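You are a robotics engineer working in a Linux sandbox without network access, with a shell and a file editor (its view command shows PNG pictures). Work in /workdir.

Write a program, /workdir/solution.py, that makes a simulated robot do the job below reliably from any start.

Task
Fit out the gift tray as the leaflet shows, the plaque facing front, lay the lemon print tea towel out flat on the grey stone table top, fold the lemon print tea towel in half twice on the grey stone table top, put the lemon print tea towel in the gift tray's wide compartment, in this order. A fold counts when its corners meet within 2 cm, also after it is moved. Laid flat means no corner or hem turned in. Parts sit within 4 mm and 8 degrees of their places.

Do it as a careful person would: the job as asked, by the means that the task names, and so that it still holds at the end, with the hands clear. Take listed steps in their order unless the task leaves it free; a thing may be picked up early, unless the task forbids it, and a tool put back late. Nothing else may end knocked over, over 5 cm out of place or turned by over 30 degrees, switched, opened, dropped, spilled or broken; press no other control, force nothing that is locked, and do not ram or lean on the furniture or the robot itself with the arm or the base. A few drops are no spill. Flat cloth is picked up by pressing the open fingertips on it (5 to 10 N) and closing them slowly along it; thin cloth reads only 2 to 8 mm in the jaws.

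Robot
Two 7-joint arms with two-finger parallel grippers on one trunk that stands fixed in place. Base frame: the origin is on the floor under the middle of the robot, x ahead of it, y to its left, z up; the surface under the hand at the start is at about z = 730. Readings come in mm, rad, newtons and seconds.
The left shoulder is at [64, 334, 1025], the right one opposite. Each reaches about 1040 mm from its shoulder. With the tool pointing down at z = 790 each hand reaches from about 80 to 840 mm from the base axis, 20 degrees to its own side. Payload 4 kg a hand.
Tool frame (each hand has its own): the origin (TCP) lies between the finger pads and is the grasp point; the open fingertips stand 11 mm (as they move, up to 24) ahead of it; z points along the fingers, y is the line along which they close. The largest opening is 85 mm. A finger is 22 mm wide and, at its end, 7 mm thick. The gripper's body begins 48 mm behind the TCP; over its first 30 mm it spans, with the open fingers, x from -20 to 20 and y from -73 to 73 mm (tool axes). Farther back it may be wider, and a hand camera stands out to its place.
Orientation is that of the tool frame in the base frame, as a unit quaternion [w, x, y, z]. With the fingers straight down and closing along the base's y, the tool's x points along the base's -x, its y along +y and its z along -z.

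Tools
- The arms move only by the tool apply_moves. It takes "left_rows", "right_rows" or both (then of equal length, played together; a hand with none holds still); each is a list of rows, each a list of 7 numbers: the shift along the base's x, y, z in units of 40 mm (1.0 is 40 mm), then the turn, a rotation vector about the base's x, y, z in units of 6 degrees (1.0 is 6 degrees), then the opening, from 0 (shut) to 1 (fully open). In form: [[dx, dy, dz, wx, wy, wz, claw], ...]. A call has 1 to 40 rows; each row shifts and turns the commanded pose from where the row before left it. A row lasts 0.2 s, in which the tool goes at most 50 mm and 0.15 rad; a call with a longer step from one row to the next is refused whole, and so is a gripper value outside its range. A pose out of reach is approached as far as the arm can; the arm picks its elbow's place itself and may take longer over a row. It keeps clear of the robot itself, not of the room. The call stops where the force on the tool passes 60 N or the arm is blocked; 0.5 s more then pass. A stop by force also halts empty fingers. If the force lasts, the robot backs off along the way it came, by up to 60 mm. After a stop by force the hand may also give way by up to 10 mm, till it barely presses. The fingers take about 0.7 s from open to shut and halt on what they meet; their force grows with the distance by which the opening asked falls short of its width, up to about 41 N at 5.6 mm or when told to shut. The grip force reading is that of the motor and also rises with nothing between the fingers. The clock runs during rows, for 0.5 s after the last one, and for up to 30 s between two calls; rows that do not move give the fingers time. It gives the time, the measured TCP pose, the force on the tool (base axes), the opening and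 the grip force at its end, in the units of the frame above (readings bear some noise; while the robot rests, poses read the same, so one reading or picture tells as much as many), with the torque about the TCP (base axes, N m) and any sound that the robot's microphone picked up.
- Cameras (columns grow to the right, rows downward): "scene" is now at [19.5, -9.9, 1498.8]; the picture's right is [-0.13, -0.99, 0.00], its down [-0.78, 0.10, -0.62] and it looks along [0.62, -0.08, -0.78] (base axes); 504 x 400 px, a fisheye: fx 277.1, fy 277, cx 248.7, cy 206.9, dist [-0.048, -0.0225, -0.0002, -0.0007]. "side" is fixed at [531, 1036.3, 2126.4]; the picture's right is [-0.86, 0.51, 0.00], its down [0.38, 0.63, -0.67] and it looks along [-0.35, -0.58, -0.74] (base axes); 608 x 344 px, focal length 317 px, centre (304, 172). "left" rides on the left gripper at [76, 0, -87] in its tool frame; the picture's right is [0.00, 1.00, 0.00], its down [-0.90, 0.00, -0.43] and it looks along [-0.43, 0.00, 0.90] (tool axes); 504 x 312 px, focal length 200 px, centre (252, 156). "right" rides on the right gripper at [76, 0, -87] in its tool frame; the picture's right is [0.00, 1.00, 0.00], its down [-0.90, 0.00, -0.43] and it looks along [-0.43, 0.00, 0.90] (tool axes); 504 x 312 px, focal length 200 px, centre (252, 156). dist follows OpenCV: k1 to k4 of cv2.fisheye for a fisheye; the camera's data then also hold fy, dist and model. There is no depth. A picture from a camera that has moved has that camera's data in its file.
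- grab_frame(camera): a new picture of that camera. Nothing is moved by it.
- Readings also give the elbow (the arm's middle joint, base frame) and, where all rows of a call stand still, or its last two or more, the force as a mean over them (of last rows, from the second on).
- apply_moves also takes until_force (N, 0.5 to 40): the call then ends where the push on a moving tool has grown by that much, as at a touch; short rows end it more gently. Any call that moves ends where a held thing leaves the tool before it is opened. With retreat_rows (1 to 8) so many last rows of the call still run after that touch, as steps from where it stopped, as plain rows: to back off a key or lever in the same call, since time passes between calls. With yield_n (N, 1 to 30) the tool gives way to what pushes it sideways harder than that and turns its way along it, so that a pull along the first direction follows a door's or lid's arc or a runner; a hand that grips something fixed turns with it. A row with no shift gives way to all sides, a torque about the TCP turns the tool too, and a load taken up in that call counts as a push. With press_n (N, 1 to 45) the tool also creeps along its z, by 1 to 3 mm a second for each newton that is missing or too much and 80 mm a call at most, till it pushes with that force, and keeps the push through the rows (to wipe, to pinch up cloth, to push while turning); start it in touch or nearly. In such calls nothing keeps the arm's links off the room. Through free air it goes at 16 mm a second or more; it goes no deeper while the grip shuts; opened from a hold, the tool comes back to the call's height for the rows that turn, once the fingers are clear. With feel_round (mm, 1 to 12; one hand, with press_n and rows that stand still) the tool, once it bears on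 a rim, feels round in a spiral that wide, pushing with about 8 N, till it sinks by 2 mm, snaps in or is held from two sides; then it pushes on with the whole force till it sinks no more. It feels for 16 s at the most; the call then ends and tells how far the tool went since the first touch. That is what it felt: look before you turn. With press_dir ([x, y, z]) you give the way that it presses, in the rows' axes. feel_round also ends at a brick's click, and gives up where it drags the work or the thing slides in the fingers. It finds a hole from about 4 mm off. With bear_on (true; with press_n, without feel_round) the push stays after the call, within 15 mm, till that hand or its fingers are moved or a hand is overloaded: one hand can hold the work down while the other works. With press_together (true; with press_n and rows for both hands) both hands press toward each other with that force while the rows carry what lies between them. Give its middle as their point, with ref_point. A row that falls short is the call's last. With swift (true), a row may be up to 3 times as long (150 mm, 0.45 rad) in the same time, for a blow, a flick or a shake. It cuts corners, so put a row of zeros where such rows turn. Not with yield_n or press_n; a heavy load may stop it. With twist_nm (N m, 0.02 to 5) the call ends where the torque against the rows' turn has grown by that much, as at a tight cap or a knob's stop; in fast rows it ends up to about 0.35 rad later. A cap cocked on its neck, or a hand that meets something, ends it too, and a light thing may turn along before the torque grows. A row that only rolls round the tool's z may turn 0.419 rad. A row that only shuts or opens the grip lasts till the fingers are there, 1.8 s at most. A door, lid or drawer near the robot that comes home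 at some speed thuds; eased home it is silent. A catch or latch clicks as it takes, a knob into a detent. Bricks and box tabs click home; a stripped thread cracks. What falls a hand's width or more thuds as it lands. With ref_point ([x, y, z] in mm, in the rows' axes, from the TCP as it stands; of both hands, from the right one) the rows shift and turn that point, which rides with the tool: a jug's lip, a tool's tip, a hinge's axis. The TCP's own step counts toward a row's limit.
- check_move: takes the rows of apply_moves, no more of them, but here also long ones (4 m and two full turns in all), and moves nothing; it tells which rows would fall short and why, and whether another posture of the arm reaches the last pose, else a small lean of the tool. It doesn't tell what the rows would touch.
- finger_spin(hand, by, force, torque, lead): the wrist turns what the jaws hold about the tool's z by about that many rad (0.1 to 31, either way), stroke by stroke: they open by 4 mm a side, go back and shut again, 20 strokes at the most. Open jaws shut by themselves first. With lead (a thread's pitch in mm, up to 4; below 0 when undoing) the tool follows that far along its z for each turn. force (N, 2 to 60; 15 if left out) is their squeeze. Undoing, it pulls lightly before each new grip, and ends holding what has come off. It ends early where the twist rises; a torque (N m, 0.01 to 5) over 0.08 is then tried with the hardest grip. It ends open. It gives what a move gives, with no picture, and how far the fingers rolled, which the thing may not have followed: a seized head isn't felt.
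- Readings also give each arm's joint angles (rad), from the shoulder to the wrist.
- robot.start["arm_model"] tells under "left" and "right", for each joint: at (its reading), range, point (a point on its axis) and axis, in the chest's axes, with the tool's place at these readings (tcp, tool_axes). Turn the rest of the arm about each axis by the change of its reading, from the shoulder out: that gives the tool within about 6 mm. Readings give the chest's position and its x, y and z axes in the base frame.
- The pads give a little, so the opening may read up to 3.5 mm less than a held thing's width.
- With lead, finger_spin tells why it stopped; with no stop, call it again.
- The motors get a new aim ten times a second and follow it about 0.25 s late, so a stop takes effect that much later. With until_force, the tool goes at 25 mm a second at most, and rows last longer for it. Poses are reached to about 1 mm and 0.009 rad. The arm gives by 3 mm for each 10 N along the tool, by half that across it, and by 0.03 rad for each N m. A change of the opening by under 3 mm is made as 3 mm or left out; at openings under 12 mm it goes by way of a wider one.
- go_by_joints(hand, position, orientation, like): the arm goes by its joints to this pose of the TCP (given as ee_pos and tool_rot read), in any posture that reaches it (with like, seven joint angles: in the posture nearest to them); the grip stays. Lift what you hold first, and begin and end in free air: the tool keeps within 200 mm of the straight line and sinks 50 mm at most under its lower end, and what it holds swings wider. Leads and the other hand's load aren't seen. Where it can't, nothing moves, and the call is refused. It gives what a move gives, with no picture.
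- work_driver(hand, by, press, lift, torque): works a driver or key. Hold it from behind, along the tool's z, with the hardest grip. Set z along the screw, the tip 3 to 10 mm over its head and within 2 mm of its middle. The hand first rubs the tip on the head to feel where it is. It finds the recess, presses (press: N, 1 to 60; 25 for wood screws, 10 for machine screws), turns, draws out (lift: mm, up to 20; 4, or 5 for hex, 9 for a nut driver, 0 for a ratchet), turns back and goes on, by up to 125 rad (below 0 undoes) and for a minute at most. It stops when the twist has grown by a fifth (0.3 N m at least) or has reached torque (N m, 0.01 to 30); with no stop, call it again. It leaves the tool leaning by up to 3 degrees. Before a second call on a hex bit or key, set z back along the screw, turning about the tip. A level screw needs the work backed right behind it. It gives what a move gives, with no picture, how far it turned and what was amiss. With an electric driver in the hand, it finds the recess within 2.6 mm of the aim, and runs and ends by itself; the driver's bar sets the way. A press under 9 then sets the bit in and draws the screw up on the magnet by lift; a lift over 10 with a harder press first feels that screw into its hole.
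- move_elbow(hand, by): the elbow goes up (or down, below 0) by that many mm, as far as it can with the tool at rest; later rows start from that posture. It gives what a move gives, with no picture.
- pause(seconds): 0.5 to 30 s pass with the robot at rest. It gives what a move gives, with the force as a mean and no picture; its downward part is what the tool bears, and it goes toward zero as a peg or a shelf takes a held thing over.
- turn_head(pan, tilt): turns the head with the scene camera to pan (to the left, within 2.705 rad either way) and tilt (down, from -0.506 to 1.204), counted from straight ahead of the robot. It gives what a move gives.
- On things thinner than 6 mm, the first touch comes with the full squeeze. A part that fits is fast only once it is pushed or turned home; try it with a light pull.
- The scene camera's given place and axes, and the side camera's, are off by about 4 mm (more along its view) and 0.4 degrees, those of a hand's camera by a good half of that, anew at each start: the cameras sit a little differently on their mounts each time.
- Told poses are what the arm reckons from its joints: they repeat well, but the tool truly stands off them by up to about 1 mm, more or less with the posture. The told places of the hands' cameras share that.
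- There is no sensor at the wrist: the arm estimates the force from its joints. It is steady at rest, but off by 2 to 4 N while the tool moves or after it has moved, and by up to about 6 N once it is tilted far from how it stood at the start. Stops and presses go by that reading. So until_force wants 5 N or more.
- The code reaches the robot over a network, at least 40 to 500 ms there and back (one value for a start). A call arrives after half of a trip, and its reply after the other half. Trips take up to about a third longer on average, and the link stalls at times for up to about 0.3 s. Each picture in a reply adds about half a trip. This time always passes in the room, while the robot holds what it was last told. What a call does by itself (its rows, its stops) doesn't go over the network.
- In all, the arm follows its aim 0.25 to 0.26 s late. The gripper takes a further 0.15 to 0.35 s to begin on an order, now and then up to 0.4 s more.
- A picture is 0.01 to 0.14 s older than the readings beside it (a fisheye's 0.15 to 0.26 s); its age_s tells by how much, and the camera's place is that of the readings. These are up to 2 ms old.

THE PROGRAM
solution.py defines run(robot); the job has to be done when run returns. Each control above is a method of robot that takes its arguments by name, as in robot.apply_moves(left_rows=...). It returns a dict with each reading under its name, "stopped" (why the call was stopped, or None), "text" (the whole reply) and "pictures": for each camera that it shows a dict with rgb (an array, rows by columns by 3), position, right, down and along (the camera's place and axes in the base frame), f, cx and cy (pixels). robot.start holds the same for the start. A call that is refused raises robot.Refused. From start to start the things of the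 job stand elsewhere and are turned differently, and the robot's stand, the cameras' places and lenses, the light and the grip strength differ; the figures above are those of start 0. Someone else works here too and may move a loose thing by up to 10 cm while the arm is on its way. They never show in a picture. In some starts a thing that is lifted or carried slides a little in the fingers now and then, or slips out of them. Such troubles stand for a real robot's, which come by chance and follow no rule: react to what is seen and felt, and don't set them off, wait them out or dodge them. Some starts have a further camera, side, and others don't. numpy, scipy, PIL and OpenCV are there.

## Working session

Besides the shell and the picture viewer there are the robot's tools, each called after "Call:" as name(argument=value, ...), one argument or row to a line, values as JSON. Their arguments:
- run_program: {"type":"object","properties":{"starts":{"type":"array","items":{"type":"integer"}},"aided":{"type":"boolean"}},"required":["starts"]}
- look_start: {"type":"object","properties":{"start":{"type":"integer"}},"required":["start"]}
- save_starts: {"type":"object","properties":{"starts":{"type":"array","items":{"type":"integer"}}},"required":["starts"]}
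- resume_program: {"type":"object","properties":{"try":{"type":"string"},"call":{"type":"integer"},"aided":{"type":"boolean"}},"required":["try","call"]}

Start 0 reads:
time: 0.0
left_ee_pos: [376.6, -10.9, 1041.1]
left_tool_rot: [0.001, 0.001, 1.0, 0.0]
left_contact_force: [0.0, 0.0, 0.0]
left_moment: [0.0, 0.0, 0.0]
left_gripper_width: 85.2
left_grasp_force: 0.1
left_joint angles: [0.855, 0.382, 0.052, 1.396, -0.019, 1.365, 2.34]
left_elbow: [167.0, 215.0, 1415.3]
right_ee_pos: [413.5, -512.7, 1081.8]
right_tool_rot: [0.0, -0.001, 1.0, 0.001]
right_contact_force: [0.0, 0.0, 0.0]
right_moment: [0.0, 0.0, 0.0]
right_gripper_width: 85.2
right_grasp_force: 0.1
right_joint angles: [-0.054, 0.218, 0.548, 1.522, -0.115, 1.435, -2.534]
right_elbow: [153.8, -341.1, 1435.0]
chest position: [0.0, -0.2, 1024.9]
chest axes: [[1.0, 0.0, 0.0], [0.0, 1.0, 0.0], [0.0, 0.0, 1.0]]
head pan, tilt: [-0.129, 0.902]
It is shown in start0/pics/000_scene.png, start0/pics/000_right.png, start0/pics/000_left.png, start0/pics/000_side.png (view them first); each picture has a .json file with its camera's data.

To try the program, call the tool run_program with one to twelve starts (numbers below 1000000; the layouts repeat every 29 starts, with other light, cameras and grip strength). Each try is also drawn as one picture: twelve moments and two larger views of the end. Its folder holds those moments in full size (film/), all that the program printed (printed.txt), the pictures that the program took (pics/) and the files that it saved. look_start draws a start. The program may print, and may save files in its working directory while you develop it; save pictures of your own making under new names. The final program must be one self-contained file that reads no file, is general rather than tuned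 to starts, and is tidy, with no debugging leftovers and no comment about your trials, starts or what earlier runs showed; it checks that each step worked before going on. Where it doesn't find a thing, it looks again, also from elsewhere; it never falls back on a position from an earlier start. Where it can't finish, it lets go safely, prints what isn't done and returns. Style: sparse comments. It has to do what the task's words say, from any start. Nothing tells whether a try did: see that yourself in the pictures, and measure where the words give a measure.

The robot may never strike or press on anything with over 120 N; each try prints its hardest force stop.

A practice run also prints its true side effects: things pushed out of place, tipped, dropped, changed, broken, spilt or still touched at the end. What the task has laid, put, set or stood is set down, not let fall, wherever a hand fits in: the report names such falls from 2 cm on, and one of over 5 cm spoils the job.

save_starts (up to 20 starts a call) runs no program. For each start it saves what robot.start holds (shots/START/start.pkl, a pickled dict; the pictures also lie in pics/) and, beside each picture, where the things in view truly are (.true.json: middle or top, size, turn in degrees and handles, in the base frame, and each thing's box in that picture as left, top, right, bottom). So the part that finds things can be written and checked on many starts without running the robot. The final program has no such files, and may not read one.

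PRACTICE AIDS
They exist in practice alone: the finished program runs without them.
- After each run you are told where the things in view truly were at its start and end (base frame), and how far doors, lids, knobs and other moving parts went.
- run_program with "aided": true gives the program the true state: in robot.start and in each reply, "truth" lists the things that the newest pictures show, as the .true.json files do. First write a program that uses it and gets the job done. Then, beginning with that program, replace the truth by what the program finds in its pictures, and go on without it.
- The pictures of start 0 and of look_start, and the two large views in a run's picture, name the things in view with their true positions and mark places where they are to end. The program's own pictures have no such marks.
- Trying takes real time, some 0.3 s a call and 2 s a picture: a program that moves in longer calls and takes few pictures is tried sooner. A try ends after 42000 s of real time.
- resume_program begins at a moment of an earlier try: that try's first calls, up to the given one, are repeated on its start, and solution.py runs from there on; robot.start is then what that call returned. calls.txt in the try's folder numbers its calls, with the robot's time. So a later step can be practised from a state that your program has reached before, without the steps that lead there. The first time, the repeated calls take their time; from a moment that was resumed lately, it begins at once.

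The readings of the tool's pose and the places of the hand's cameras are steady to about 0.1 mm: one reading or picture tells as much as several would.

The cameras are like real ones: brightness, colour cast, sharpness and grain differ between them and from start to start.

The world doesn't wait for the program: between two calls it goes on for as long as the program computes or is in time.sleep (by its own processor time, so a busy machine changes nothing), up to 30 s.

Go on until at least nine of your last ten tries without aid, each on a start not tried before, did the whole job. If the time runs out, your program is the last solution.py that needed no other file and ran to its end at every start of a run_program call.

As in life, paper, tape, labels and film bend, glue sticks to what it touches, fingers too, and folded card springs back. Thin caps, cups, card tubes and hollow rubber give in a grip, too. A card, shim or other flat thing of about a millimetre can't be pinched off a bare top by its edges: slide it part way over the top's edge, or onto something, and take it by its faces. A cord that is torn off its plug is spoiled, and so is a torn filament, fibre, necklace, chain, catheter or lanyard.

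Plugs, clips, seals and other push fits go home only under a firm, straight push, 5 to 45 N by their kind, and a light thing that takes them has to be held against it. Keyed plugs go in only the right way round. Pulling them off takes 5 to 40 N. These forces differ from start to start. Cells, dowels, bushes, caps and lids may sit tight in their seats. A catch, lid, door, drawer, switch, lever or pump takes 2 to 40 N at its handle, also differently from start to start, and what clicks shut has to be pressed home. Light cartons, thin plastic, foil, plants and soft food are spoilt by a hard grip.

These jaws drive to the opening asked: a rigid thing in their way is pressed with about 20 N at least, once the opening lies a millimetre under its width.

```bash
cd /workdir; ls -laR . | head -60; cat start0/pics/*.json; nproc; free -g; python3 -c "import cv2, numpy, scipy; print(cv2.__version__, numpy.__version__, scipy.__version__)"; pip list 2>/dev/null
```

```text
.:
total 16
drwxr-xr-x  4 agent agent 4096 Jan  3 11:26 .
drwxr-xr-x 22 root  root  4096 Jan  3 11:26 ..
drwxr-xr-x  2 agent agent 4096 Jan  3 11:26 pics
drwxr-xr-x  3 agent agent 4096 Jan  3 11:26 start0

./pics:
total 8
drwxr-xr-x 2 agent agent 4096 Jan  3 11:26 .
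drwxr-xr-x 4 agent agent 4096 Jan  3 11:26 ..

./start0:
total 12
drwxr-xr-x 3 agent agent 4096 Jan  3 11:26 .
drwxr-xr-x 4 agent agent 4096 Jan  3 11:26 ..
drwxr-xr-x 2 agent agent 4096 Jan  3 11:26 pics

./start0/pics:
total 1060
drwxr-xr-x 2 agent agent   4096 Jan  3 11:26 .
drwxr-xr-x 3 agent agent   4096 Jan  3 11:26 ..
-rw-r--r-- 1 agent agent    189 Jan  1  1970 000_left.json
-rw-r--r-- 1 agent agent 227660 Jan  1  1970 000_left.png
-rw-r--r-- 1 agent agent    192 Jan  1  1970 000_right.json
-rw-r--r-- 1 agent agent 202258 Jan  1  1970 000_right.png
-rw-r--r-- 1 agent agent    273 Jan  1  1970 000_scene.json
-rw-r--r-- 1 agent agent 280644 Jan  1  1970 000_scene.png
-rw-r--r-- 1 agent agent    194 Jan  1  1970 000_side.json
-rw-r--r-- 1 agent agent 340495 Jan  1  1970 000_side.png
{"position": [300.8, -10.6, 1127.8], "right": [0.0032, 1.0, 0.0005], "down": [0.9028, -0.003, 0.43], "along": [0.43, -0.0008, -0.9029], "f": 200.2, "cx": 252.0, "cy": 156.0, "age_s": 0.117}{"position": [337.8, -512.4, 1168.9], "right": [0.0001, 1.0, 0.0019], "down": [0.903, -0.0009, 0.4296], "along": [0.4296, 0.0017, -0.903], "f": 200.2, "cx": 252.0, "cy": 156.0, "age_s": 0.136}{"position": [19.5, -9.9, 1498.8], "right": [-0.1294, -0.9916, 0.0], "down": [-0.7777, 0.1015, -0.6204], "along": [0.6152, -0.0803, -0.7843], "f": 277.1, "cx": 248.7, "cy": 206.9, "fy": 277.0, "dist": [-0.048, -0.0225, -0.0002, -0.0007], "model": "fisheye", "age_s": 0.224}{"position": [531.0, 1036.3, 2126.4], "right": [-0.8577, 0.5141, 0.0], "down": [0.38, 0.634, -0.6736], "along": [-0.3463, -0.5777, -0.7391], "f": 317.2, "cx": 304.0, "cy": 172.0, "age_s": 0.115}2
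               total        used        free      shared  buff/cache   available
Mem:               3           0           3           0           0           3
Swap:              0           0           0
4.12.0 2.3.5 1.16.1
```

View /workdir/start0/pics/000_scene.png

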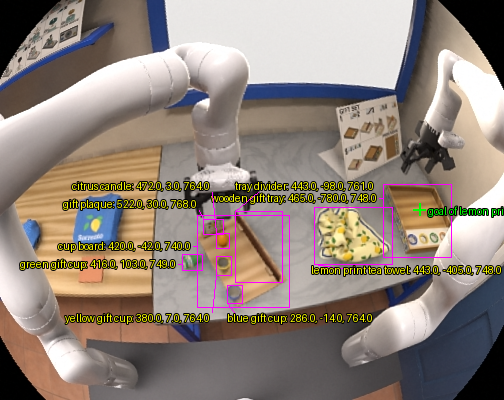

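View /workdir/start0/pics/000_right.png

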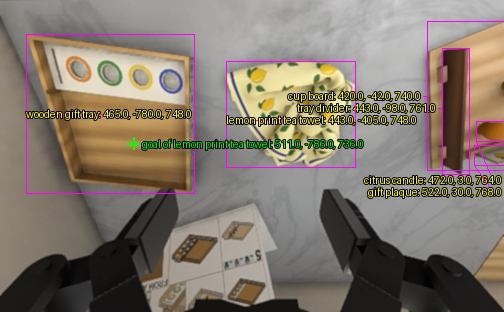

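View /workdir/start0/pics/000_left.png

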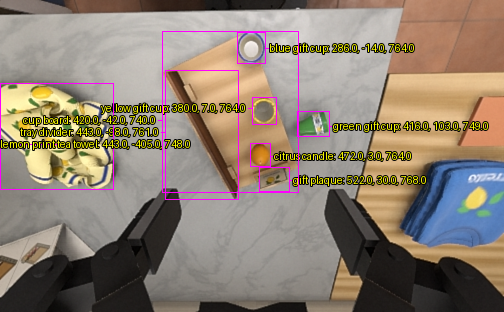

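View /workdir/start0/pics/000_side.png

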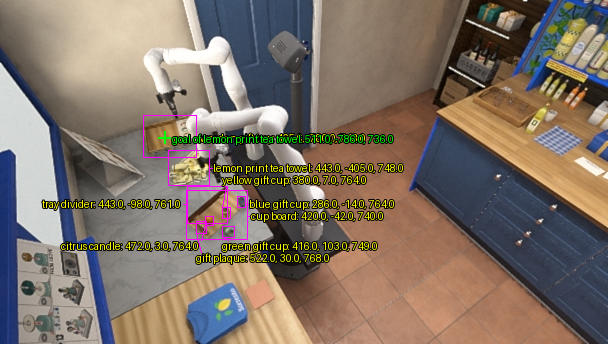

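Call:
save_starts(
  starts=[0,1,2,3,4,5,6,7,8,9,10,11,12,13,14,15,16,17,18,19],
)

```text
shots/0: start.pkl, pics/000_scene.true.json, pics/000_right.true.json, pics/000_left.true.json, pics/000_side.true.json
shots/1: start.pkl, pics/000_scene.true.json, pics/000_right.true.json, pics/000_left.true.json, pics/000_side.true.json
shots/2: start.pkl, pics/000_scene.true.json, pics/000_right.true.json, pics/000_left.true.json, pics/000_side.true.json
shots/3: start.pkl, pics/000_scene.true.json, pics/000_right.true.json, pics/000_left.true.json, pics/000_side.true.json
shots/4: start.pkl, pics/000_scene.true.json, pics/000_right.true.json, pics/000_left.true.json, pics/000_side.true.json
shots/5: start.pkl, pics/000_scene.true.json, pics/000_right.true.json, pics/000_left.true.json, pics/000_side.true.json
shots/6: start.pkl, pics/000_scene.true.json, pics/000_right.true.json, pics/000_left.true.json, pics/000_side.true.json
shots/7: start.pkl, pics/000_scene.true.json, pics/000_right.true.json, pics/000_left.true.json, pics/000_side.true.json
shots/8: start.pkl, pics/000_scene.true.json, pics/000_right.true.json, pics/000_left.true.json, pics/000_side.true.json
shots/9: start.pkl, pics/000_scene.true.json, pics/000_right.true.json, pics/000_left.true.json, pics/000_side.true.json
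shots/10: start.pkl, pics/000_scene.true.json, pics/000_right.true.json, pics/000_left.true.json, pics/000_side.true.json
shots/11: start.pkl, pics/000_scene.true.json, pics/000_right.true.json, pics/000_left.true.json, pics/000_side.true.json
shots/12: start.pkl, pics/000_scene.true.json, pics/000_right.true.json, pics/000_left.true.json, pics/000_side.true.json
shots/13: start.pkl, pics/000_scene.true.json, pics/000_right.true.json, pics/000_left.true.json, pics/000_side.true.json
shots/14: start.pkl, pics/000_scene.true.json, pics/000_right.true.json, pics/000_left.true.json, pics/000_side.true.json
shots/15: start.pkl, pics/000_scene.true.json, pics/000_right.true.json, pics/000_left.true.json, pics/000_side.true.json
shots/16: start.pkl, pics/000_scene.true.json, pics/000_right.true.json, pics/000_left.true.json, pics/000_side.true.json
shots/17: start.pkl, pics/000_scene.true.json, pics/000_right.true.json, pics/000_left.true.json, pics/000_side.true.json
shots/18: start.pkl, pics/000_scene.true.json, pics/000_right.true.json, pics/000_left.true.json, pics/000_side.true.json
shots/19: start.pkl, pics/000_scene.true.json, pics/000_right.true.json, pics/000_left.true.json, pics/000_side.true.json
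```

Call:
save_starts(
  starts=[20,21,22,23,24,25,26,27,28],
)

```text
shots/20: start.pkl, pics/000_scene.true.json, pics/000_right.true.json, pics/000_left.true.json, pics/000_side.true.json
shots/21: start.pkl, pics/000_scene.true.json, pics/000_right.true.json, pics/000_left.true.json, pics/000_side.true.json
shots/22: start.pkl, pics/000_scene.true.json, pics/000_right.true.json, pics/000_left.true.json, pics/000_side.true.json
shots/23: start.pkl, pics/000_scene.true.json, pics/000_right.true.json, pics/000_left.true.json, pics/000_side.true.json
shots/24: start.pkl, pics/000_scene.true.json, pics/000_right.true.json, pics/000_left.true.json, pics/000_side.true.json
shots/25: start.pkl, pics/000_scene.true.json, pics/000_right.true.json, pics/000_left.true.json, pics/000_side.true.json
shots/26: start.pkl, pics/000_scene.true.json, pics/000_right.true.json, pics/000_left.true.json, pics/000_side.true.json
shots/27: start.pkl, pics/000_scene.true.json, pics/000_right.true.json, pics/000_left.true.json, pics/000_side.true.json
shots/28: start.pkl, pics/000_scene.true.json, pics/000_right.true.json, pics/000_left.true.json, pics/000_side.true.json
```

```bash
cd /workdir; ls shots/0 shots/0/pics; cat shots/0/pics/000_scene.true.json; echo; python3 -c "
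import pickle
d=pickle.load(open('shots/0/start.pkl','rb'))
for k,v in d.items():
    if k=='pictures':
        for c,p in v.items(): print(c,{a:(b if a!='rgb' else b.shape) for a,b in p.items()})
    else: print(k,repr(v))
"
```

```text
shots/0:
pics
start.pkl

shots/0/pics:
000_left.json
000_left.png
000_left.true.json
000_right.json
000_right.png
000_right.true.json
000_scene.json
000_scene.png
000_scene.true.json
000_side.json
000_side.png
000_side.true.json
{"time_s": 0.0, "things": [{"name": "wooden gift tray", "centre": [465.0, -780.0, 748.0], "size": [300.0, 276.0, 36.0], "yaw": 173.0, "tilt": 0, "foot_top_z": [730.0, 766.0], "box": [383, 184, 451, 257]}, {"name": "tray divider", "centre": [443.0, -98.0, 761.0], "size": [6.0, 266.0, 46.0], "yaw": -68.0, "tilt": 0, "foot_top_z": [738.0, 784.0], "box": [235, 211, 282, 282]}, {"name": "blue gift cup", "centre": [286.0, -14.0, 764.0], "size": [41.0, 40.0, 52.0], "yaw": 73.0, "tilt": 0, "foot_top_z": [738.0, 790.0], "box": [227, 285, 242, 303]}, {"name": "yellow gift cup", "centre": [380.0, 7.0, 764.0], "size": [41.0, 40.0, 52.0], "yaw": 30.0, "tilt": 0, "foot_top_z": [738.0, 790.0], "box": [216, 256, 231, 275]}, {"name": "green gift cup", "centre": [416.0, 103.0, 749.0], "size": [41.0, 40.0, 52.0], "yaw": -119.0, "tilt": 79, "foot_top_z": [720.0, 778.0], "box": [182, 254, 202, 270]}, {"name": "citrus candle", "centre": [472.0, 3.0, 764.0], "size": [39.0, 39.0, 53.0], "yaw": 39.0, "tilt": 0, "foot_top_z": [738.0, 791.0], "box": [216, 233, 229, 248]}, {"name": "gift plaque", "centre": [522.0, 30.0, 768.0], "size": [60.0, 4.0, 60.0], "yaw": -68.0, "tilt": 0, "foot_top_z": [738.0, 798.0], "box": [203, 219, 223, 234]}, {"name": "lemon print tea towel", "centre": [443.0, -405.0, 748.0], "corners": [[385.0, -299.0, 731.0],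 [363.0, -563.0, 731.0], [574.0, -447.0, 731.0], [552.0, -337.0, 741.0]], "top_z": 798.0, "own_corners": [[508.0, -369.0, 731.0], [385.0, -299.0, 731.0], [418.0, -551.0, 731.0], [574.0, -447.0, 731.0]], "lies_open": 0.32, "box": [314, 207, 392, 264]}, {"name": "grey stone table top", "top": [635.0, -362.0, 730.0], "size": [1180.0, 780.0], "yaw": 91.0}, {"name": "gift tray's wide compartment", "top": [511.0, -786.0, 736.0], "size": [190.0, 256.0], "yaw": 173.0}, {"name": "cup board", "centre": [420.0, -42.0, 740.0], "size": [170.0, 280.0, 20.0], "yaw": -68.0, "tilt": 0, "foot_top_z": [730.0, 750.0], "box": [197, 215, 289, 307]}]}
stopped None
text 'time: 0.0\nleft_ee_pos: [376.6, -10.9, 1041.1]\nleft_tool_rot: [0.001, 0.001, 1.0, 0.0]\nleft_contact_force: [0.0, 0.0, 0.0]\nleft_moment: [0.0, 0.0, 0.0]\nleft_gripper_width: 85.2\nleft_grasp_force: 0.1\nleft_joint angles: [0.855, 0.382, 0.052, 1.396, -0.019, 1.365, 2.34]\nleft_elbow: [167.0, 215.0, 1415.3]\nright_ee_pos: [413.5, -512.7, 1081.8]\nright_tool_rot: [0.0, -0.001, 1.0, 0.001]\nright_contact_force: [0.0, 0.0, 0.0]\nright_moment: [0.0, 0.0, 0.0]\nright_gripper_width: 85.2\nright_grasp_force: 0.1\nright_joint angles: [-0.054, 0.218, 0.548, 1.522, -0.115, 1.435, -2.534]\nright_elbow: [153.8, -341.1, 1435.0]\nchest position: [0.0, -0.2, 1024.9]\nchest axes: [[1.0, 0.0, 0.0], [0.0, 1.0, 0.0], [0.0, 0.0, 1.0]]\nhead pan, tilt: [-0.129, 0.902]'
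time 0.0
left_ee_pos [376.6, -10.9, 1041.1]
left_tool_rot [0.001, 0.001, 1.0, 0.0]
left_contact_force [0.0, 0.0, 0.0]
left_moment [0.0, 0.0, 0.0]
left_gripper_width 85.2
left_grasp_force 0.1
left_joint angles [0.855, 0.382, 0.052, 1.396, -0.019, 1.365, 2.34]
left_elbow [167.0, 215.0, 1415.3]
right_ee_pos [413.5, -512.7, 1081.8]
right_tool_rot [0.0, -0.001, 1.0, 0.001]
right_contact_force [0.0, 0.0, 0.0]
right_moment [0.0, 0.0, 0.0]
right_gripper_width 85.2
right_grasp_force 0.1
right_joint angles [-0.054, 0.218, 0.548, 1.522, -0.115, 1.435, -2.534]
right_elbow [153.8, -341.1, 1435.0]
chest position [0.0, -0.2, 1024.9]
chest axes [[1.0, 0.0, 0.0], [0.0, 1.0, 0.0], [0.0, 0.0, 1.0]]
head pan, tilt [-0.129, 0.902]
scene {'position': array([  19.5,   -9.9, 1498.8]), 'right': array([-0.1294, -0.9916,  0.    ]), 'down': array([-0.7777,  0.1015, -0.6204]), 'along': array([ 0.6152, -0.0803, -0.7843]), 'f': 277.1, 'cx': 248.7, 'cy': 206.9, 'fy': 277.0, 'dist': array([-0.048 , -0.0225, -0.0002, -0.0007]), 'model': 'fisheye', 'age_s': 0.224, 'rgb': (400, 504, 3)}
right {'position': array([ 337.8, -512.4, 1168.9]), 'right': array([1.0e-04, 1.0e+00, 1.9e-03]), 'down': array([ 9.030e-01, -9.000e-04,  4.296e-01]), 'along': array([ 0.4296,  0.0017, -0.903 ]), 'f': 200.2, 'cx': 252.0, 'cy': 156.0, 'age_s': 0.136, 'rgb': (312, 504, 3)}
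left {'position': array([ 300.8,  -10.6, 1127.8]), 'right': array([3.2e-03, 1.0e+00, 5.0e-04]), 'down': array([ 0.9028, -0.003 ,  0.43  ]), 'along': array([ 4.300e-01, -8.000e-04, -9.029e-01]), 'f': 200.2, 'cx': 252.0, 'cy': 156.0, 'age_s': 0.117, 'rgb': (312, 504, 3)}
side {'position': array([ 531. , 1036.3, 2126.4]), 'right': array([-0.8577,  0.5141,  0.    ]), 'down': array([ 0.38  ,  0.634 , -0.6736]), 'along': array([-0.3463, -0.5777, -0.7391]), 'f': 317.2, 'cx': 304.0, 'cy': 172.0, 'age_s': 0.115, 'rgb': (344, 608, 3)}
arm_model {'left': {'at': [0.85486, 0.38188, 0.05219, 1.39557, -0.01902, 1.36397, 2.34031], 'range': [[-3.05433, 3.05433], [-2.19911, 2.19911], [-3.05433, 3.05433], [0.03491, 2.53073], [-3.05433, 3.05433], [-2.04204, 2.04204], [-3.05433, 3.05433]], 'point': [[60.0, 330.0, -128.4], [64.1, 333.5, 0.0], [120.3, 278.6, 195.2], [167.2, 215.0, 390.3], [304.4, 63.9, 347.5], [376.3, -10.8, 325.8], [376.4, -10.8, 158.4]], 'axis': [[0.0, 0.0, -1.0], [0.7544, 0.6564, 0.0], [0.2446, -0.2812, 0.928], [0.7217, 0.692, 0.0194], [0.6803, -0.7037, -0.2048], [0.7191, 0.6949, 0.0009], [0.001, 0.0002, -1.0]], 'slides': [False, False, False, False, False, False, False], 'tcp': [376.5, -10.8, 16.3], 'tool_axes': [[-1.0, 0.0013, -0.001], [0.0013, 1.0, 0.0002], [0.001, 0.0002, -1.0]]}, 'right': {'at': [-0.05323, 0.21782, 0.54786, 1.52193, -0.11554, 1.43449, -2.53352], 'range': [[-3.05433, 3.05433], [-2.19911, 2.19911], [-3.05433, 3.05433], [0.03491, 2.53073], [-3.05433, 3.05433], [-2.04204, 2.04204], [-3.05433, 3.05433]], 'point': [[60.0, -330.0, -128.4], [59.7, -335.4, 0.0], [104.8, -344.2, 205.4], [153.7, -341.3, 410.1], [326.9, -453.7, 380.9], [413.3, -513.3, 366.5], [413.4, -512.9, 199.0]], 'axis': [[0.0, 0.0, 1.0], [0.0532, 0.9986, 0.0], [-0.2158, 0.0115, -0.9764], [0.5533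, 0.8254, -0.1125], [-0.8142, 0.5644, 0.1366], [0.5699, 0.8217, 0.0017], [-0.0004, -0.0018, 1.0]], 'slides': [False, False, False, False, False, False, False], 'tcp': [413.5, -512.6, 57.0], 'tool_axes': [[-1.0, -0.0016, -0.0004], [-0.0016, 1.0, 0.0018], [0.0004, 0.0018, -1.0]]}}
```

```bash
cd /workdir; cat > summ.py <<'E'
import json,glob,pickle,os
for s in range(29):
    d=pickle.load(open(f'shots/{s}/start.pkl','rb'))
    th={}
    for f in glob.glob(f'shots/{s}/pics/*.true.json'):
        for t in json.load(open(f))['things']: th[t['name']]=t
    print('==',s,list(d['pictures']),d['left_ee_pos'],d['right_ee_pos'],d['head pan, tilt'],d['chest position'])
    for n,t in th.items():
        print('   ',n,{k:v for k,v in t.items() if k not in('name','box')})
E
python3 summ.py > summ.txt; head -130 summ.txt
```

```text
== 0 ['scene', 'right', 'left', 'side'] [376.6, -10.9, 1041.1] [413.5, -512.7, 1081.8] [-0.129, 0.902] [0.0, -0.2, 1024.9]
    wooden gift tray {'centre': [465.0, -780.0, 748.0], 'size': [300.0, 276.0, 36.0], 'yaw': 173.0, 'tilt': 0, 'foot_top_z': [730.0, 766.0]}
    tray divider {'centre': [443.0, -98.0, 761.0], 'size': [6.0, 266.0, 46.0], 'yaw': -68.0, 'tilt': 0, 'foot_top_z': [738.0, 784.0]}
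    blue gift cup {'centre': [286.0, -14.0, 764.0], 'size': [41.0, 40.0, 52.0], 'yaw': 73.0, 'tilt': 0, 'foot_top_z': [738.0, 790.0]}
    yellow gift cup {'centre': [380.0, 7.0, 764.0], 'size': [41.0, 40.0, 52.0], 'yaw': 30.0, 'tilt': 0, 'foot_top_z': [738.0, 790.0]}
    green gift cup {'centre': [416.0, 103.0, 749.0], 'size': [41.0, 40.0, 52.0], 'yaw': -119.0, 'tilt': 79, 'foot_top_z': [720.0, 778.0]}
    citrus candle {'centre': [472.0, 3.0, 764.0], 'size': [39.0, 39.0, 53.0], 'yaw': 39.0, 'tilt': 0, 'foot_top_z': [738.0, 791.0]}
    gift plaque {'centre': [522.0, 30.0, 768.0], 'size': [60.0, 4.0, 60.0], 'yaw': -68.0, 'tilt': 0, 'foot_top_z': [738.0, 798.0]}
    lemon print tea towel {'centre': [443.0, -405.0, 748.0], 'corners': [[385.0, -299.0, 731.0], [363.0, -563.0, 731.0], [574.0, -447.0, 731.0], [552.0, -337.0, 741.0]], 'top_z': 798.0, 'own_corners': [[508.0, -369.0, 731.0], [385.0, -299.0, 731.0], [418.0, -551.0, 731.0], [574.0, -447.0, 731.0]], 'lies_open': 0.32}
    grey stone table top {'top': [635.0, -362.0, 730.0], 'size': [1180.0, 780.0], 'yaw': 91.0}
    gift tray's wide compartment {'top': [511.0, -786.0, 736.0], 'size': [190.0, 256.0], 'yaw': 173.0}
    cup board {'centre': [420.0, -42.0, 740.0], 'size': [170.0, 280.0, 20.0], 'yaw': -68.0, 'tilt': 0, 'foot_top_z': [730.0, 750.0]}
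== 1 ['scene', 'right', 'left', 'side'] [507.4, 194.4, 1006.3] [501.6, -210.4, 1007.9] [-0.309, 0.771] [-0.1, -0.1, 1024.9]
    wooden gift tray {'centre': [509.0, -490.0, 748.0], 'size': [300.0, 276.0, 36.0], 'yaw': 166.0, 'tilt': 0, 'foot_top_z': [730.0, 766.0]}
    tray divider {'centre': [460.0, 176.0, 761.0], 'size': [6.0, 266.0, 46.0], 'yaw': -71.0, 'tilt': 0, 'foot_top_z': [738.0, 784.0]}
    blue gift cup {'centre': [479.0, 233.0, 764.0], 'size': [41.0, 40.0, 52.0], 'yaw': 126.0, 'tilt': 0, 'foot_top_z': [738.0, 790.0]}
    yellow gift cup {'centre': [493.0, 328.0, 764.0], 'size': [41.0, 40.0, 52.0], 'yaw': -86.0, 'tilt': 0, 'foot_top_z': [738.0, 790.0]}
    green gift cup {'centre': [313.0, 215.0, 764.0], 'size': [41.0, 40.0, 52.0], 'yaw': -147.0, 'tilt': 0, 'foot_top_z': [738.0, 790.0]}
    citrus candle {'centre': [374.0, 284.0, 764.0], 'size': [39.0, 39.0, 53.0], 'yaw': -24.0, 'tilt': 0, 'foot_top_z': [738.0, 791.0]}
    gift plaque {'centre': [546.0, 300.0, 768.0], 'size': [60.0, 4.0, 60.0], 'yaw': -71.0, 'tilt': 0, 'foot_top_z': [738.0, 798.0]}
    lemon print tea towel {'centre': [486.0, -84.0, 749.0], 'corners': [[427.0, 23.0, 731.0], [383.0, -227.0, 731.0], [622.0, -195.0, 732.0], [565.0, 2.0, 748.0]], 'top_z': 798.0, 'own_corners': [[571.0, -56.0, 731.0], [427.0, 23.0, 731.0], [437.0, -220.0, 731.0], [622.0, -195.0, 732.0]], 'lies_open': 0.34}
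    grey stone table top {'top': [637.0, -68.0, 730.0], 'size': [1180.0, 780.0], 'yaw': 93.0}
    gift tray's wide compartment {'top': [554.0, -501.0, 736.0], 'size': [190.0, 256.0], 'yaw': 166.0}
    cup board {'centre': [440.0, 233.0, 740.0], 'size': [170.0, 280.0, 20.0], 'yaw': -71.0, 'tilt': 0, 'foot_top_z': [730.0, 750.0]}
    gift tray leaflet {'centre': [826.0, -336.0, 863.0], 'size': [420.0, 193.0, 265.0], 'yaw': -80.0, 'tilt': 0, 'foot_top_z': [730.0, 995.0]}
== 2 ['scene', 'right', 'left', 'side'] [373.4, -46.4, 1019.3] [436.5, -449.8, 1058.4] [-0.667, 0.953] [-0.1, -0.1, 1024.6]
    wooden gift tray {'centre': [390.0, -768.0, 748.0], 'size': [300.0, 276.0, 36.0], 'yaw': -135.0, 'tilt': 0, 'foot_top_z': [730.0, 766.0]}
    tray divider {'centre': [394.0, -104.0, 761.0], 'size': [6.0, 266.0, 46.0], 'yaw': -88.0, 'tilt': 0, 'foot_top_z': [738.0, 784.0]}
    blue gift cup {'centre': [383.0, 13.0, 764.0], 'size': [41.0, 40.0, 52.0], 'yaw': 44.0, 'tilt': 0, 'foot_top_z': [738.0, 790.0]}
    yellow gift cup {'centre': [449.0, 90.0, 749.0], 'size': [41.0, 40.0, 52.0], 'yaw': -6.0, 'tilt': 79, 'foot_top_z': [716.0, 782.0]}
    green gift cup {'centre': [276.0, -43.0, 764.0], 'size': [41.0, 40.0, 52.0], 'yaw': 106.0, 'tilt': 0, 'foot_top_z': [738.0, 790.0]}
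    citrus candle {'centre': [266.0, 20.0, 764.0], 'size': [39.0, 39.0, 53.0], 'yaw': 86.0, 'tilt': 0, 'foot_top_z': [738.0, 791.0]}
    gift plaque {'centre': [513.0, -12.0, 768.0], 'size': [60.0, 4.0, 60.0], 'yaw': -88.0, 'tilt': 0, 'foot_top_z': [738.0, 798.0]}
    lemon print tea towel {'centre': [326.0, -365.0, 749.0], 'corners': [[201.0, -489.0, 742.0], [401.0, -460.0, 740.0], [448.0, -350.0, 736.0], [287.0, -250.0, 731.0]], 'top_z': 804.0, 'own_corners': [[411.0, -352.0, 731.0], [287.0, -250.0, 731.0], [251.0, -497.0, 731.0], [450.0, -411.0, 732.0]], 'lies_open': 0.31}
    grey stone table top {'top': [584.0, -386.0, 730.0], 'size': [1180.0, 780.0], 'yaw': 86.0}
    gift tray's wide compartment {'top': [422.0, -735.0, 736.0], 'size': [190.0, 256.0], 'yaw': -135.0}
    cup board {'centre': [392.0, -44.0, 740.0], 'size': [170.0, 280.0, 20.0], 'yaw': -88.0, 'tilt': 0, 'foot_top_z': [730.0, 750.0]}
== 3 ['scene', 'right', 'left', 'side'] [536.3, 86.2, 976.5] [526.4, -284.1, 1022.6] [-0.36, 0.745] [-0.0, -0.1, 1024.7]
    wooden gift tray {'centre': [456.0, -607.0, 748.0], 'size': [300.0, 276.0, 36.0], 'yaw': -91.0, 'tilt': 0, 'foot_top_z': [730.0, 766.0]}
    tray divider {'centre': [401.0, 90.0, 761.0], 'size': [6.0, 266.0, 46.0], 'yaw': -85.0, 'tilt': 0, 'foot_top_z': [738.0, 784.0]}
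    blue gift cup {'centre': [314.0, 125.0, 764.0], 'size': [41.0, 40.0, 52.0], 'yaw': 125.0, 'tilt': 0, 'foot_top_z': [738.0, 790.0]}
    yellow gift cup {'centre': [397.0, 170.0, 764.0], 'size': [41.0, 40.0, 52.0], 'yaw': 170.0, 'tilt': 0, 'foot_top_z': [738.0, 790.0]}
    green gift cup {'centre': [316.0, 201.0, 764.0], 'size': [41.0, 40.0, 52.0], 'yaw': 10.0, 'tilt': 0, 'foot_top_z': [738.0, 790.0]}
    citrus candle {'centre': [467.0, 200.0, 764.0], 'size': [39.0, 39.0, 53.0], 'yaw': -147.0, 'tilt': 0, 'foot_top_z': [738.0, 791.0]}
    gift plaque {'centre': [514.0, 189.0, 768.0], 'size': [60.0, 4.0, 60.0], 'yaw': -85.0, 'tilt': 0, 'foot_top_z': [738.0, 798.0]}
    lemon print tea towel {'centre': [406.0, -251.0, 749.0], 'corners': [[311.0, -213.0, 753.0], [329.0, -410.0, 746.0], [544.0, -302.0, 731.0], [458.0, -153.0, 732.0]], 'top_z': 799.0, 'own_corners': [[484.0, -201.0, 731.0], [350.0, -149.0, 731.0], [387.0, -391.0, 731.0], [544.0, -302.0, 731.0]], 'lies_open': 0.3}
    grey stone table top {'top': [636.0, -174.0, 730.0], 'size': [1180.0, 780.0], 'yaw': 95.0}
    gift tray's wide compartment {'top': [457.0, -561.0, 736.0], 'size': [190.0, 256.0], 'yaw': -91.0}
    cup board {'centre': [395.0, 150.0, 740.0], 'size': [170.0, 280.0, 20.0], 'yaw': -85.0, 'tilt': 0, 'foot_top_z': [730.0, 750.0]}
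    gift tray leaflet {'centre': [851.0, -500.0, 863.0], 'size': [420.0, 193.0, 265.0], 'yaw': -74.0, 'tilt': 0, 'foot_top_z': [730.0, 995.0]}
== 4 ['scene', 'right', 'left', 'side'] [375.6, -20.5, 1070.4] [506.0, -589.0, 1030.8] [-0.771, 0.923] [0.1, -0.1, 1024.8]
    wooden gift tray {'centre': [434.0, -818.0, 748.0], 'size': [300.0, 276.0, 36.0], 'yaw': -79.0, 'tilt': 0, 'foot_top_z': [730.0, 766.0]}
    tray divider {'centre': [381.0, -124.0, 761.0], 'size': [6.0, 266.0, 46.0], 'yaw': -86.0, 'tilt': 0, 'foot_top_z': [738.0, 784.0]}
    blue gift cup {'centre': [287.0, -85.0, 764.0], 'size': [41.0, 40.0, 52.0], 'yaw': 152.0, 'tilt': 0, 'foot_top_z': [738.0, 790.0]}
    yellow gift cup {'centre': [375.0, -9.0, 764.0], 'size': [41.0, 40.0, 52.0], 'yaw': -86.0, 'tilt': 0, 'foot_top_z': [738.0, 790.0]}
    green gift cup {'centre': [359.0, -83.0, 764.0], 'size': [41.0, 40.0, 52.0], 'yaw': -13.0, 'tilt': 0, 'foot_top_z': [738.0, 790.0]}
    citrus candle {'centre': [440.0, -36.0, 764.0], 'size': [39.0, 39.0, 53.0], 'yaw': 73.0, 'tilt': 0, 'foot_top_z': [738.0, 791.0]}
    gift plaque {'centre': [496.0, -27.0, 768.0], 'size': [60.0, 4.0, 60.0], 'yaw': -86.0, 'tilt': 0, 'foot_top_z': [738.0, 798.0]}
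    lemon print tea towel {'centre': [402.0, -366.0, 748.0], 'corners': [[308.0, -303.0, 745.0], [322.0, -516.0, 741.0], [508.0, -435.0, 743.0], [464.0, -271.0, 737.0]], 'top_z': 797.0, 'own_corners': [[497.0, -335.0, 731.0], [353.0, -253.0, 731.0], [379.0, -492.0, 731.0], [528.0, -391.0, 737.0]], 'lies_open': 0.33}
    grey stone table top {'top': [620.0, -394.0, 730.0], 'size': [1180.0, 780.0], 'yaw': 94.0}
    gift tray's wide compartment {'top': [425.0, -773.0, 736.0], 'size': [190.0, 256.0], 'yaw': -79.0}
    cup board {'centre': [377.0, -64.0, 740.0], 'size': [170.0, 280.0, 20.0], 'yaw': -86.0, 'tilt': 0, 'foot_top_z': [730.0, 750.0]}
    gift tray leaflet {'centre': [805.0, -650.0, 863.0], 'size': [420.0, 193.0, 265.0], 'yaw': -71.0, 'tilt': 0, 'foot_top_z': [730.0, 995.0]}
== 5 ['scene', 'right', 'left', 'side'] [538.0, 78.5, 1007.1] [448.8, -468.7, 1038.5] [-0.522, 1.058] [0.1, 0.1, 1024.9]
    wooden gift tray {'centre': [465.0, -684.0, 748.0], 'size': [300.0, 276.0, 36.0], 'yaw': -99.0, 'tilt': 0, 'foot_top_z': [730.0, 766.0]}
    tray divider {'centre': [360.0, -27.0, 761.0], 'size': [6.0, 266.0, 46.0], 'yaw': -110.0, 'tilt': 0, 'foot_top_z': [738.0, 784.0]}
    blue gift cup {'centre': [261.0, 62.0, 764.0], 'size': [41.0, 40.0, 52.0], 'yaw': 110.0, 'tilt': 0, 'foot_top_z': [738.0, 790.0]}
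    yellow gift cup {'centre': [401.0, 81.0, 764.0], 'size': [41.0, 40.0, 52.0], 'yaw': -110.0, 'tilt': 0, 'foot_top_z': [738.0, 790.0]}
    green gift cup {'centre': [338.0, 116.0, 764.0], 'size': [41.0, 40.0, 52.0], 'yaw': -124.0, 'tilt': 0, 'foot_top_z': [738.0, 790.0]}
    citrus candle {'centre': [427.0, 1.0, 764.0], 'size': [39.0, 39.0, 53.0], 'yaw': -89.0, 'tilt': 0, 'foot_top_z': [738.0, 791.0]}
    gift plaque {'centre': [504.0, 15.0, 768.0], 'size': [60.0, 4.0, 60.0], 'yaw': -110.0, 'tilt': 0, 'foot_top_z': [738.0, 798.0]}
    lemon print tea towel {'centre': [415.0, -247.0, 749.0], 'corners': [[314.0, -382.0, 731.0], [415.0, -369.0, 754.0], [539.0, -231.0, 739.0], [368.0, -140.0, 731.0]], 'top_z': 800.0, 'own_corners': [[516.0, -219.0, 731.0], [368.0, -140.0, 731.0], [369.0, -377.0, 731.0], [537.0, -264.0, 733.0]], 'lies_open': 0.28}
    grey stone table top {'top': [611.0, -296.0, 730.0], 'size': [1180.0, 780.0], 'yaw': 92.0}
    gift tray's wide compartment {'top': [472.0, -639.0, 736.0], 'size': [190.0, 256.0], 'yaw': -99.0}
    cup board {'centre': [380.0, 30.0, 740.0], 'size': [170.0, 280.0, 20.0], 'yaw': -110.0, 'tilt': 0, 'foot_top_z': [730.0, 750.0]}
== 6 ['scene', 'right', 'left', 'side'] [509.6, 189.3, 1034.6] [432.2, -155.8, 1071.8] [-0.223, 1.025] [0.0, 0.0, 1025.0]
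    wooden gift tray {'centre': [484.0, -496.0, 748.0], 'size': [300.0, 276.0, 36.0], 'yaw': -77.0, 'tilt': 0, 'foot_top_z': [730.0, 766.0]}
    tray divider {'centre': [415.0, 179.0, 761.0], 'size': [6.0, 266.0, 46.0], 'yaw': -91.0, 'tilt': 0, 'foot_top_z': [738.0, 784.0]}
    blue gift cup {'centre': [308.0, 246.0, 764.0], 'size': [41.0, 40.0, 52.0], 'yaw': -123.0, 'tilt': 0, 'foot_top_z': [738.0, 790.0]}
    yellow gift cup {'centre': [436.0, 292.0, 764.0], 'size': [41.0, 40.0, 52.0], 'yaw': -12.0, 'tilt': 0, 'foot_top_z': [738.0, 790.0]}
    green gift cup {'centre': [348.0, 322.0, 764.0], 'size': [41.0, 40.0, 52.0], 'yaw': 38.0, 'tilt': 0, 'foot_top_z': [738.0, 790.0]}
    citrus candle {'centre': [486.0, 221.0, 764.0], 'size': [39.0, 39.0, 53.0], 'yaw': 81.0, 'tilt': 0, 'foot_top_z': [738.0, 791.0]}
    gift plaque {'centre': [539.0, 264.0, 768.0], 'size': [60.0, 4.0, 60.0], 'yaw': -91.0, 'tilt': 0, 'foot_top_z': [738.0, 798.0]}
    lemon print tea towel {'centre': [403.0, -143.0, 747.0], 'corners': [[324.0, -64.0, 743.0], [302.0, -272.0, 748.0], [518.0, -224.0, 738.0], [496.0, -81.0, 740.0]], 'top_z': 794.0, 'own_corners': [[495.0, -118.0, 731.0], [357.0, -33.0, 731.0], [356.0, -269.0, 731.0], [539.0, -195.0, 731.0]], 'lies_open': 0.3}
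    grey stone table top {'top': [631.0, -101.0, 730.0], 'size': [1180.0, 780.0], 'yaw': 91.0}
    gift tray's wide compartment {'top': [474.0, -451.0, 736.0], 'size': [190.0, 256.0], 'yaw': -77.0}
    cup board {'centre': [417.0, 239.0, 740.0], 'size': [170.0, 280.0, 20.0], 'yaw': -91.0, 'tilt': 0, 'foot_top_z': [730.0, 750.0]}
== 7 ['scene', 'right', 'left', 'side'] [375.4, -24.7, 1003.5] [540.3, -467.2, 1014.1] [-0.476, 1.169] [-0.2, -0.0, 1025.0]
    wooden gift tray {'centre': [403.0, -730.0, 748.0], 'size': [300.0, 276.0, 36.0], 'yaw': -7.0, 'tilt': 0, 'foot_top_z': [730.0, 766.0]}
    tray divider {'centre': [412.0, -18.0, 761.0], 'size': [6.0, 266.0, 46.0], 'yaw': -85.0, 'tilt': 0, 'foot_top_z': [738.0, 784.0]}
    blue gift cup {'centre': [358.0, 23.0, 764.0], 'size': [41.0, 40.0, 52.0], 'yaw': 141.0, 'tilt': 0, 'foot_top_z': [738.0, 790.0]}
    yellow gift cup {'centre': [416.0, 167.0, 749.0], 'size': [41.0, 40.0, 52.0], 'yaw': -135.0, 'tilt': 79, 'foot_top_z': [720.0, 778.0]}
    green gift cup {'centre': [287.0, 165.0, 749.0], 'size': [41.0, 40.0, 52.0], 'yaw': -33.0, 'tilt': 79, 'foot_top_z': [720.0, 778.0]}
    citrus candle {'centre': [484.0, 26.0, 764.0], 'size': [39.0, 39.0, 53.0], 'yaw': -4.0, 'tilt': 0, 'foot_top_z': [738.0, 791.0]}
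    gift plaque {'centre': [526.0, 79.0, 768.0], 'size': [60.0, 4.0, 60.0], 'yaw': -85.0, 'tilt': 0, 'foot_top_z': [738.0, 798.0]}
    lemon print tea towel {'centre': [341.0, -320.0, 751.0], 'corners': [[220.0, -436.0, 748.0], [312.0, -448.0, 750.0], [464.0, -311.0, 743.0], [328.0, -194.0, 731.0]], 'top_z': 798.0, 'own_corners': [[431.0, -318.0, 731.0], [328.0, -194.0, 731.0], [274.0, -433.0, 731.0], [440.0, -325.0, 749.0]], 'lies_open': 0.28}
    grey stone table top {'top': [597.0, -311.0, 730.0], 'size': [1180.0, 780.0], 'yaw': 85.0}
    cup board {'centre': [407.0, 41.0, 740.0], 'size': [170.0, 280.0, 20.0], 'yaw': -85.0, 'tilt': 0, 'foot_top_z': [730.0, 750.0]}
    gift tray leaflet {'centre': [801.0, -682.0, 863.0], 'size': [420.0, 193.0, 265.0], 'yaw': -107.0, 'tilt': 0, 'foot_top_z': [730.0, 995.0]}
== 8 ['scene', 'right', 'left', 'side'] [505.2, 200.3, 997.9] [493.3, -227.4, 980.7] [0.016, 1.009] [0.1, -0.0, 1024.7]
    wooden gift tray {'centre': [508.0, -489.0, 748.0], 'size': [300.0, 276.0, 36.0], 'yaw': -85.0, 'tilt': 0, 'foot_top_z': [730.0, 766.0]}
    tray divider {'centre': [437.0, 225.0, 761.0], 'size': [6.0, 266.0, 46.0], 'yaw': -87.0, 'tilt': 0, 'foot_top_z': [738.0, 784.0]}
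    blue gift cup {'centre': [381.0, 287.0, 764.0], 'size': [41.0, 40.0, 52.0], 'yaw': -87.0, 'tilt': 0, 'foot_top_z': [738.0, 790.0]}
    yellow gift cup {'centre': [433.0, 340.0, 764.0], 'size': [41.0, 40.0, 52.0], 'yaw': -87.0, 'tilt': 0, 'foot_top_z': [738.0, 790.0]}
    green gift cup {'centre': [362.0, 355.0, 764.0], 'size': [41.0, 40.0, 52.0], 'yaw': -169.0, 'tilt': 0, 'foot_top_z': [738.0, 790.0]}
    citrus candle {'centre': [491.0, 320.0, 764.0], 'size': [39.0, 39.0, 53.0], 'yaw': -92.0, 'tilt': 0, 'foot_top_z': [738.0, 791.0]}
    gift plaque {'centre': [554.0, 319.0, 768.0], 'size': [60.0, 4.0, 60.0], 'yaw': -87.0, 'tilt': 0, 'foot_top_z': [738.0, 798.0]}
    lemon print tea towel {'centre': [445.0, -79.0, 749.0], 'corners': [[384.0, 27.0, 731.0], [358.0, -227.0, 731.0], [538.0, -161.0, 750.0], [528.0, -4.0, 739.0]], 'top_z': 801.0, 'own_corners': [[531.0, -48.0, 731.0], [384.0, 27.0, 731.0], [411.0, -221.0, 731.0], [568.0, -87.0, 736.0]], 'lies_open': 0.3}
    grey stone table top {'top': [663.0, -63.0, 730.0], 'size': [1180.0, 780.0], 'yaw': 92.0}
    gift tray's wide compartment {'top': [504.0, -444.0, 736.0], 'size': [190.0, 256.0], 'yaw': -85.0}
    cup board {'centre': [433.0, 285.0, 740.0], 'size': [170.0, 280.0, 20.0], 'yaw': -87.0, 'tilt': 0, 'foot_top_z': [730.0, 750.0]}
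== 9 ['scene', 'right', 'left', 'side'] [497.5, 219.9, 1036.7] [503.5, -205.0, 1034.2] [-0.372, 1.072] [-0.2, 0.0, 1024.9]
    wooden gift tray {'centre': [415.0, -481.0, 748.0], 'size': [300.0, 276.0, 36.0], 'yaw': -166.0, 'tilt': 0, 'foot_top_z': [730.0, 766.0]}
    tray divider {'centre': [395.0, 186.0, 761.0], 'size': [6.0, 266.0, 46.0], 'yaw': -83.0, 'tilt': 0, 'foot_top_z': [738.0, 784.0]}
    blue gift cup {'centre': [342.0, 221.0, 764.0], 'size': [41.0, 40.0, 52.0], 'yaw': 178.0, 'tilt': 0, 'foot_top_z': [738.0, 790.0]}
    yellow gift cup {'centre': [337.0, 317.0, 764.0], 'size': [41.0, 40.0, 52.0], 'yaw': -11.0, 'tilt': 0, 'foot_top_z': [738.0, 790.0]}
    green gift cup {'centre': [413.0, 383.0, 749.0], 'size': [41.0, 40.0, 52.0], 'yaw': -165.0, 'tilt': 78, 'foot_top_z': [720.0, 778.0]}
    citrus candle {'centre': [456.0, 274.0, 764.0], 'size': [39.0, 39.0, 53.0], 'yaw': 80.0, 'tilt': 0, 'foot_top_z': [738.0, 791.0]}
    gift plaque {'centre': [504.0, 290.0, 768.0], 'size': [60.0, 4.0, 60.0], 'yaw': -83.0, 'tilt': 0, 'foot_top_z': [738.0, 798.0]}
    lemon print tea towel {'centre': [351.0, -58.0, 746.0], 'corners': [[299.0, 53.0, 731.0], [263.0, -193.0, 731.0], [505.0, -161.0, 732.0], [428.0, 32.0, 748.0]], 'top_z': 799.0, 'own_corners': [[438.0, -23.0, 731.0], [299.0, 53.0, 731.0], [316.0, -184.0, 731.0], [505.0, -161.0, 732.0]], 'lies_open': 0.36}
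    grey stone table top {'top': [592.0, -65.0, 730.0], 'size': [1180.0, 780.0], 'yaw': 90.0}
    gift tray's wide compartment {'top': [459.0, -471.0, 736.0], 'size': [190.0, 256.0], 'yaw': -166.0}
    cup board {'centre': [387.0, 246.0, 740.0], 'size': [170.0, 280.0, 20.0], 'yaw': -83.0, 'tilt': 0, 'foot_top_z': [730.0, 750.0]}
== 10 ['scene', 'right', 'left', 'side'] [484.6, 246.7, 1064.8] [500.2, -213.0, 1026.7] [-0.138, 1.049] [0.0, 0.1, 1024.9]
    wooden gift tray {'centre': [459.0, -477.0, 748.0], 'size': [300.0, 276.0, 36.0], 'yaw': 179.0, 'tilt': 0, 'foot_top_z': [730.0, 766.0]}
    tray divider {'centre': [400.0, 211.0, 761.0], 'size': [6.0, 266.0, 46.0], 'yaw': -83.0, 'tilt': 0, 'foot_top_z': [738.0, 784.0]}
    blue gift cup {'centre': [390.0, 269.0, 764.0], 'size': [41.0, 40.0, 52.0], 'yaw': -74.0, 'tilt': 0, 'foot_top_z': [738.0, 790.0]}
    yellow gift cup {'centre': [362.0, 402.0, 749.0], 'size': [41.0, 40.0, 52.0], 'yaw': 7.0, 'tilt': 79, 'foot_top_z': [724.0, 773.0]}
    green gift cup {'centre': [303.0, 304.0, 764.0], 'size': [41.0, 40.0, 52.0], 'yaw': -88.0, 'tilt': 0, 'foot_top_z': [738.0, 790.0]}
    citrus candle {'centre': [429.0, 359.0, 764.0], 'size': [39.0, 39.0, 53.0], 'yaw': 63.0, 'tilt': 0, 'foot_top_z': [738.0, 791.0]}
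```

```bash
cd /workdir; mkdir -p v; cat > mont.py <<'E'
import sys,cv2,numpy as np
def mont(ims,cols,labels=None):
    h=max(i.shape[0] for i in ims);w=max(i.shape[1] for i in ims)
    rows=(len(ims)+cols-1)//cols
    M=np.zeros((rows*h,cols*w,3),np.uint8)
    for k,i in enumerate(ims):
        i=i.copy()
        if i.ndim==2: i=cv2.cvtColor(i,cv2.COLOR_GRAY2BGR)
        if labels: cv2.putText(i,str(labels[k]),(4,16),0,0.55,(0,0,255),2)
        M[k//cols*h:k//cols*h+i.shape[0],k%cols*w:k%cols*w+i.shape[1]]=i
    return M
if __name__=='__main__':
    out,cols=sys.argv[1],int(sys.argv[2])
    fs=sys.argv[3:]
    cv2.imwrite(out,mont([cv2.imread(f) for f in fs],cols,[f.split('/')[-3][-8:]+'/'+f.split('/')[-1][:-4] if f.count('/')>1 else f for f in fs]))
E
python3 mont.py v/a.png 4 $(for i in 0 1 2 3 4 5 6 7 8 9 10 11; do echo shots/$i/pics/000_scene.png; done)
```

```text
(no output)
```

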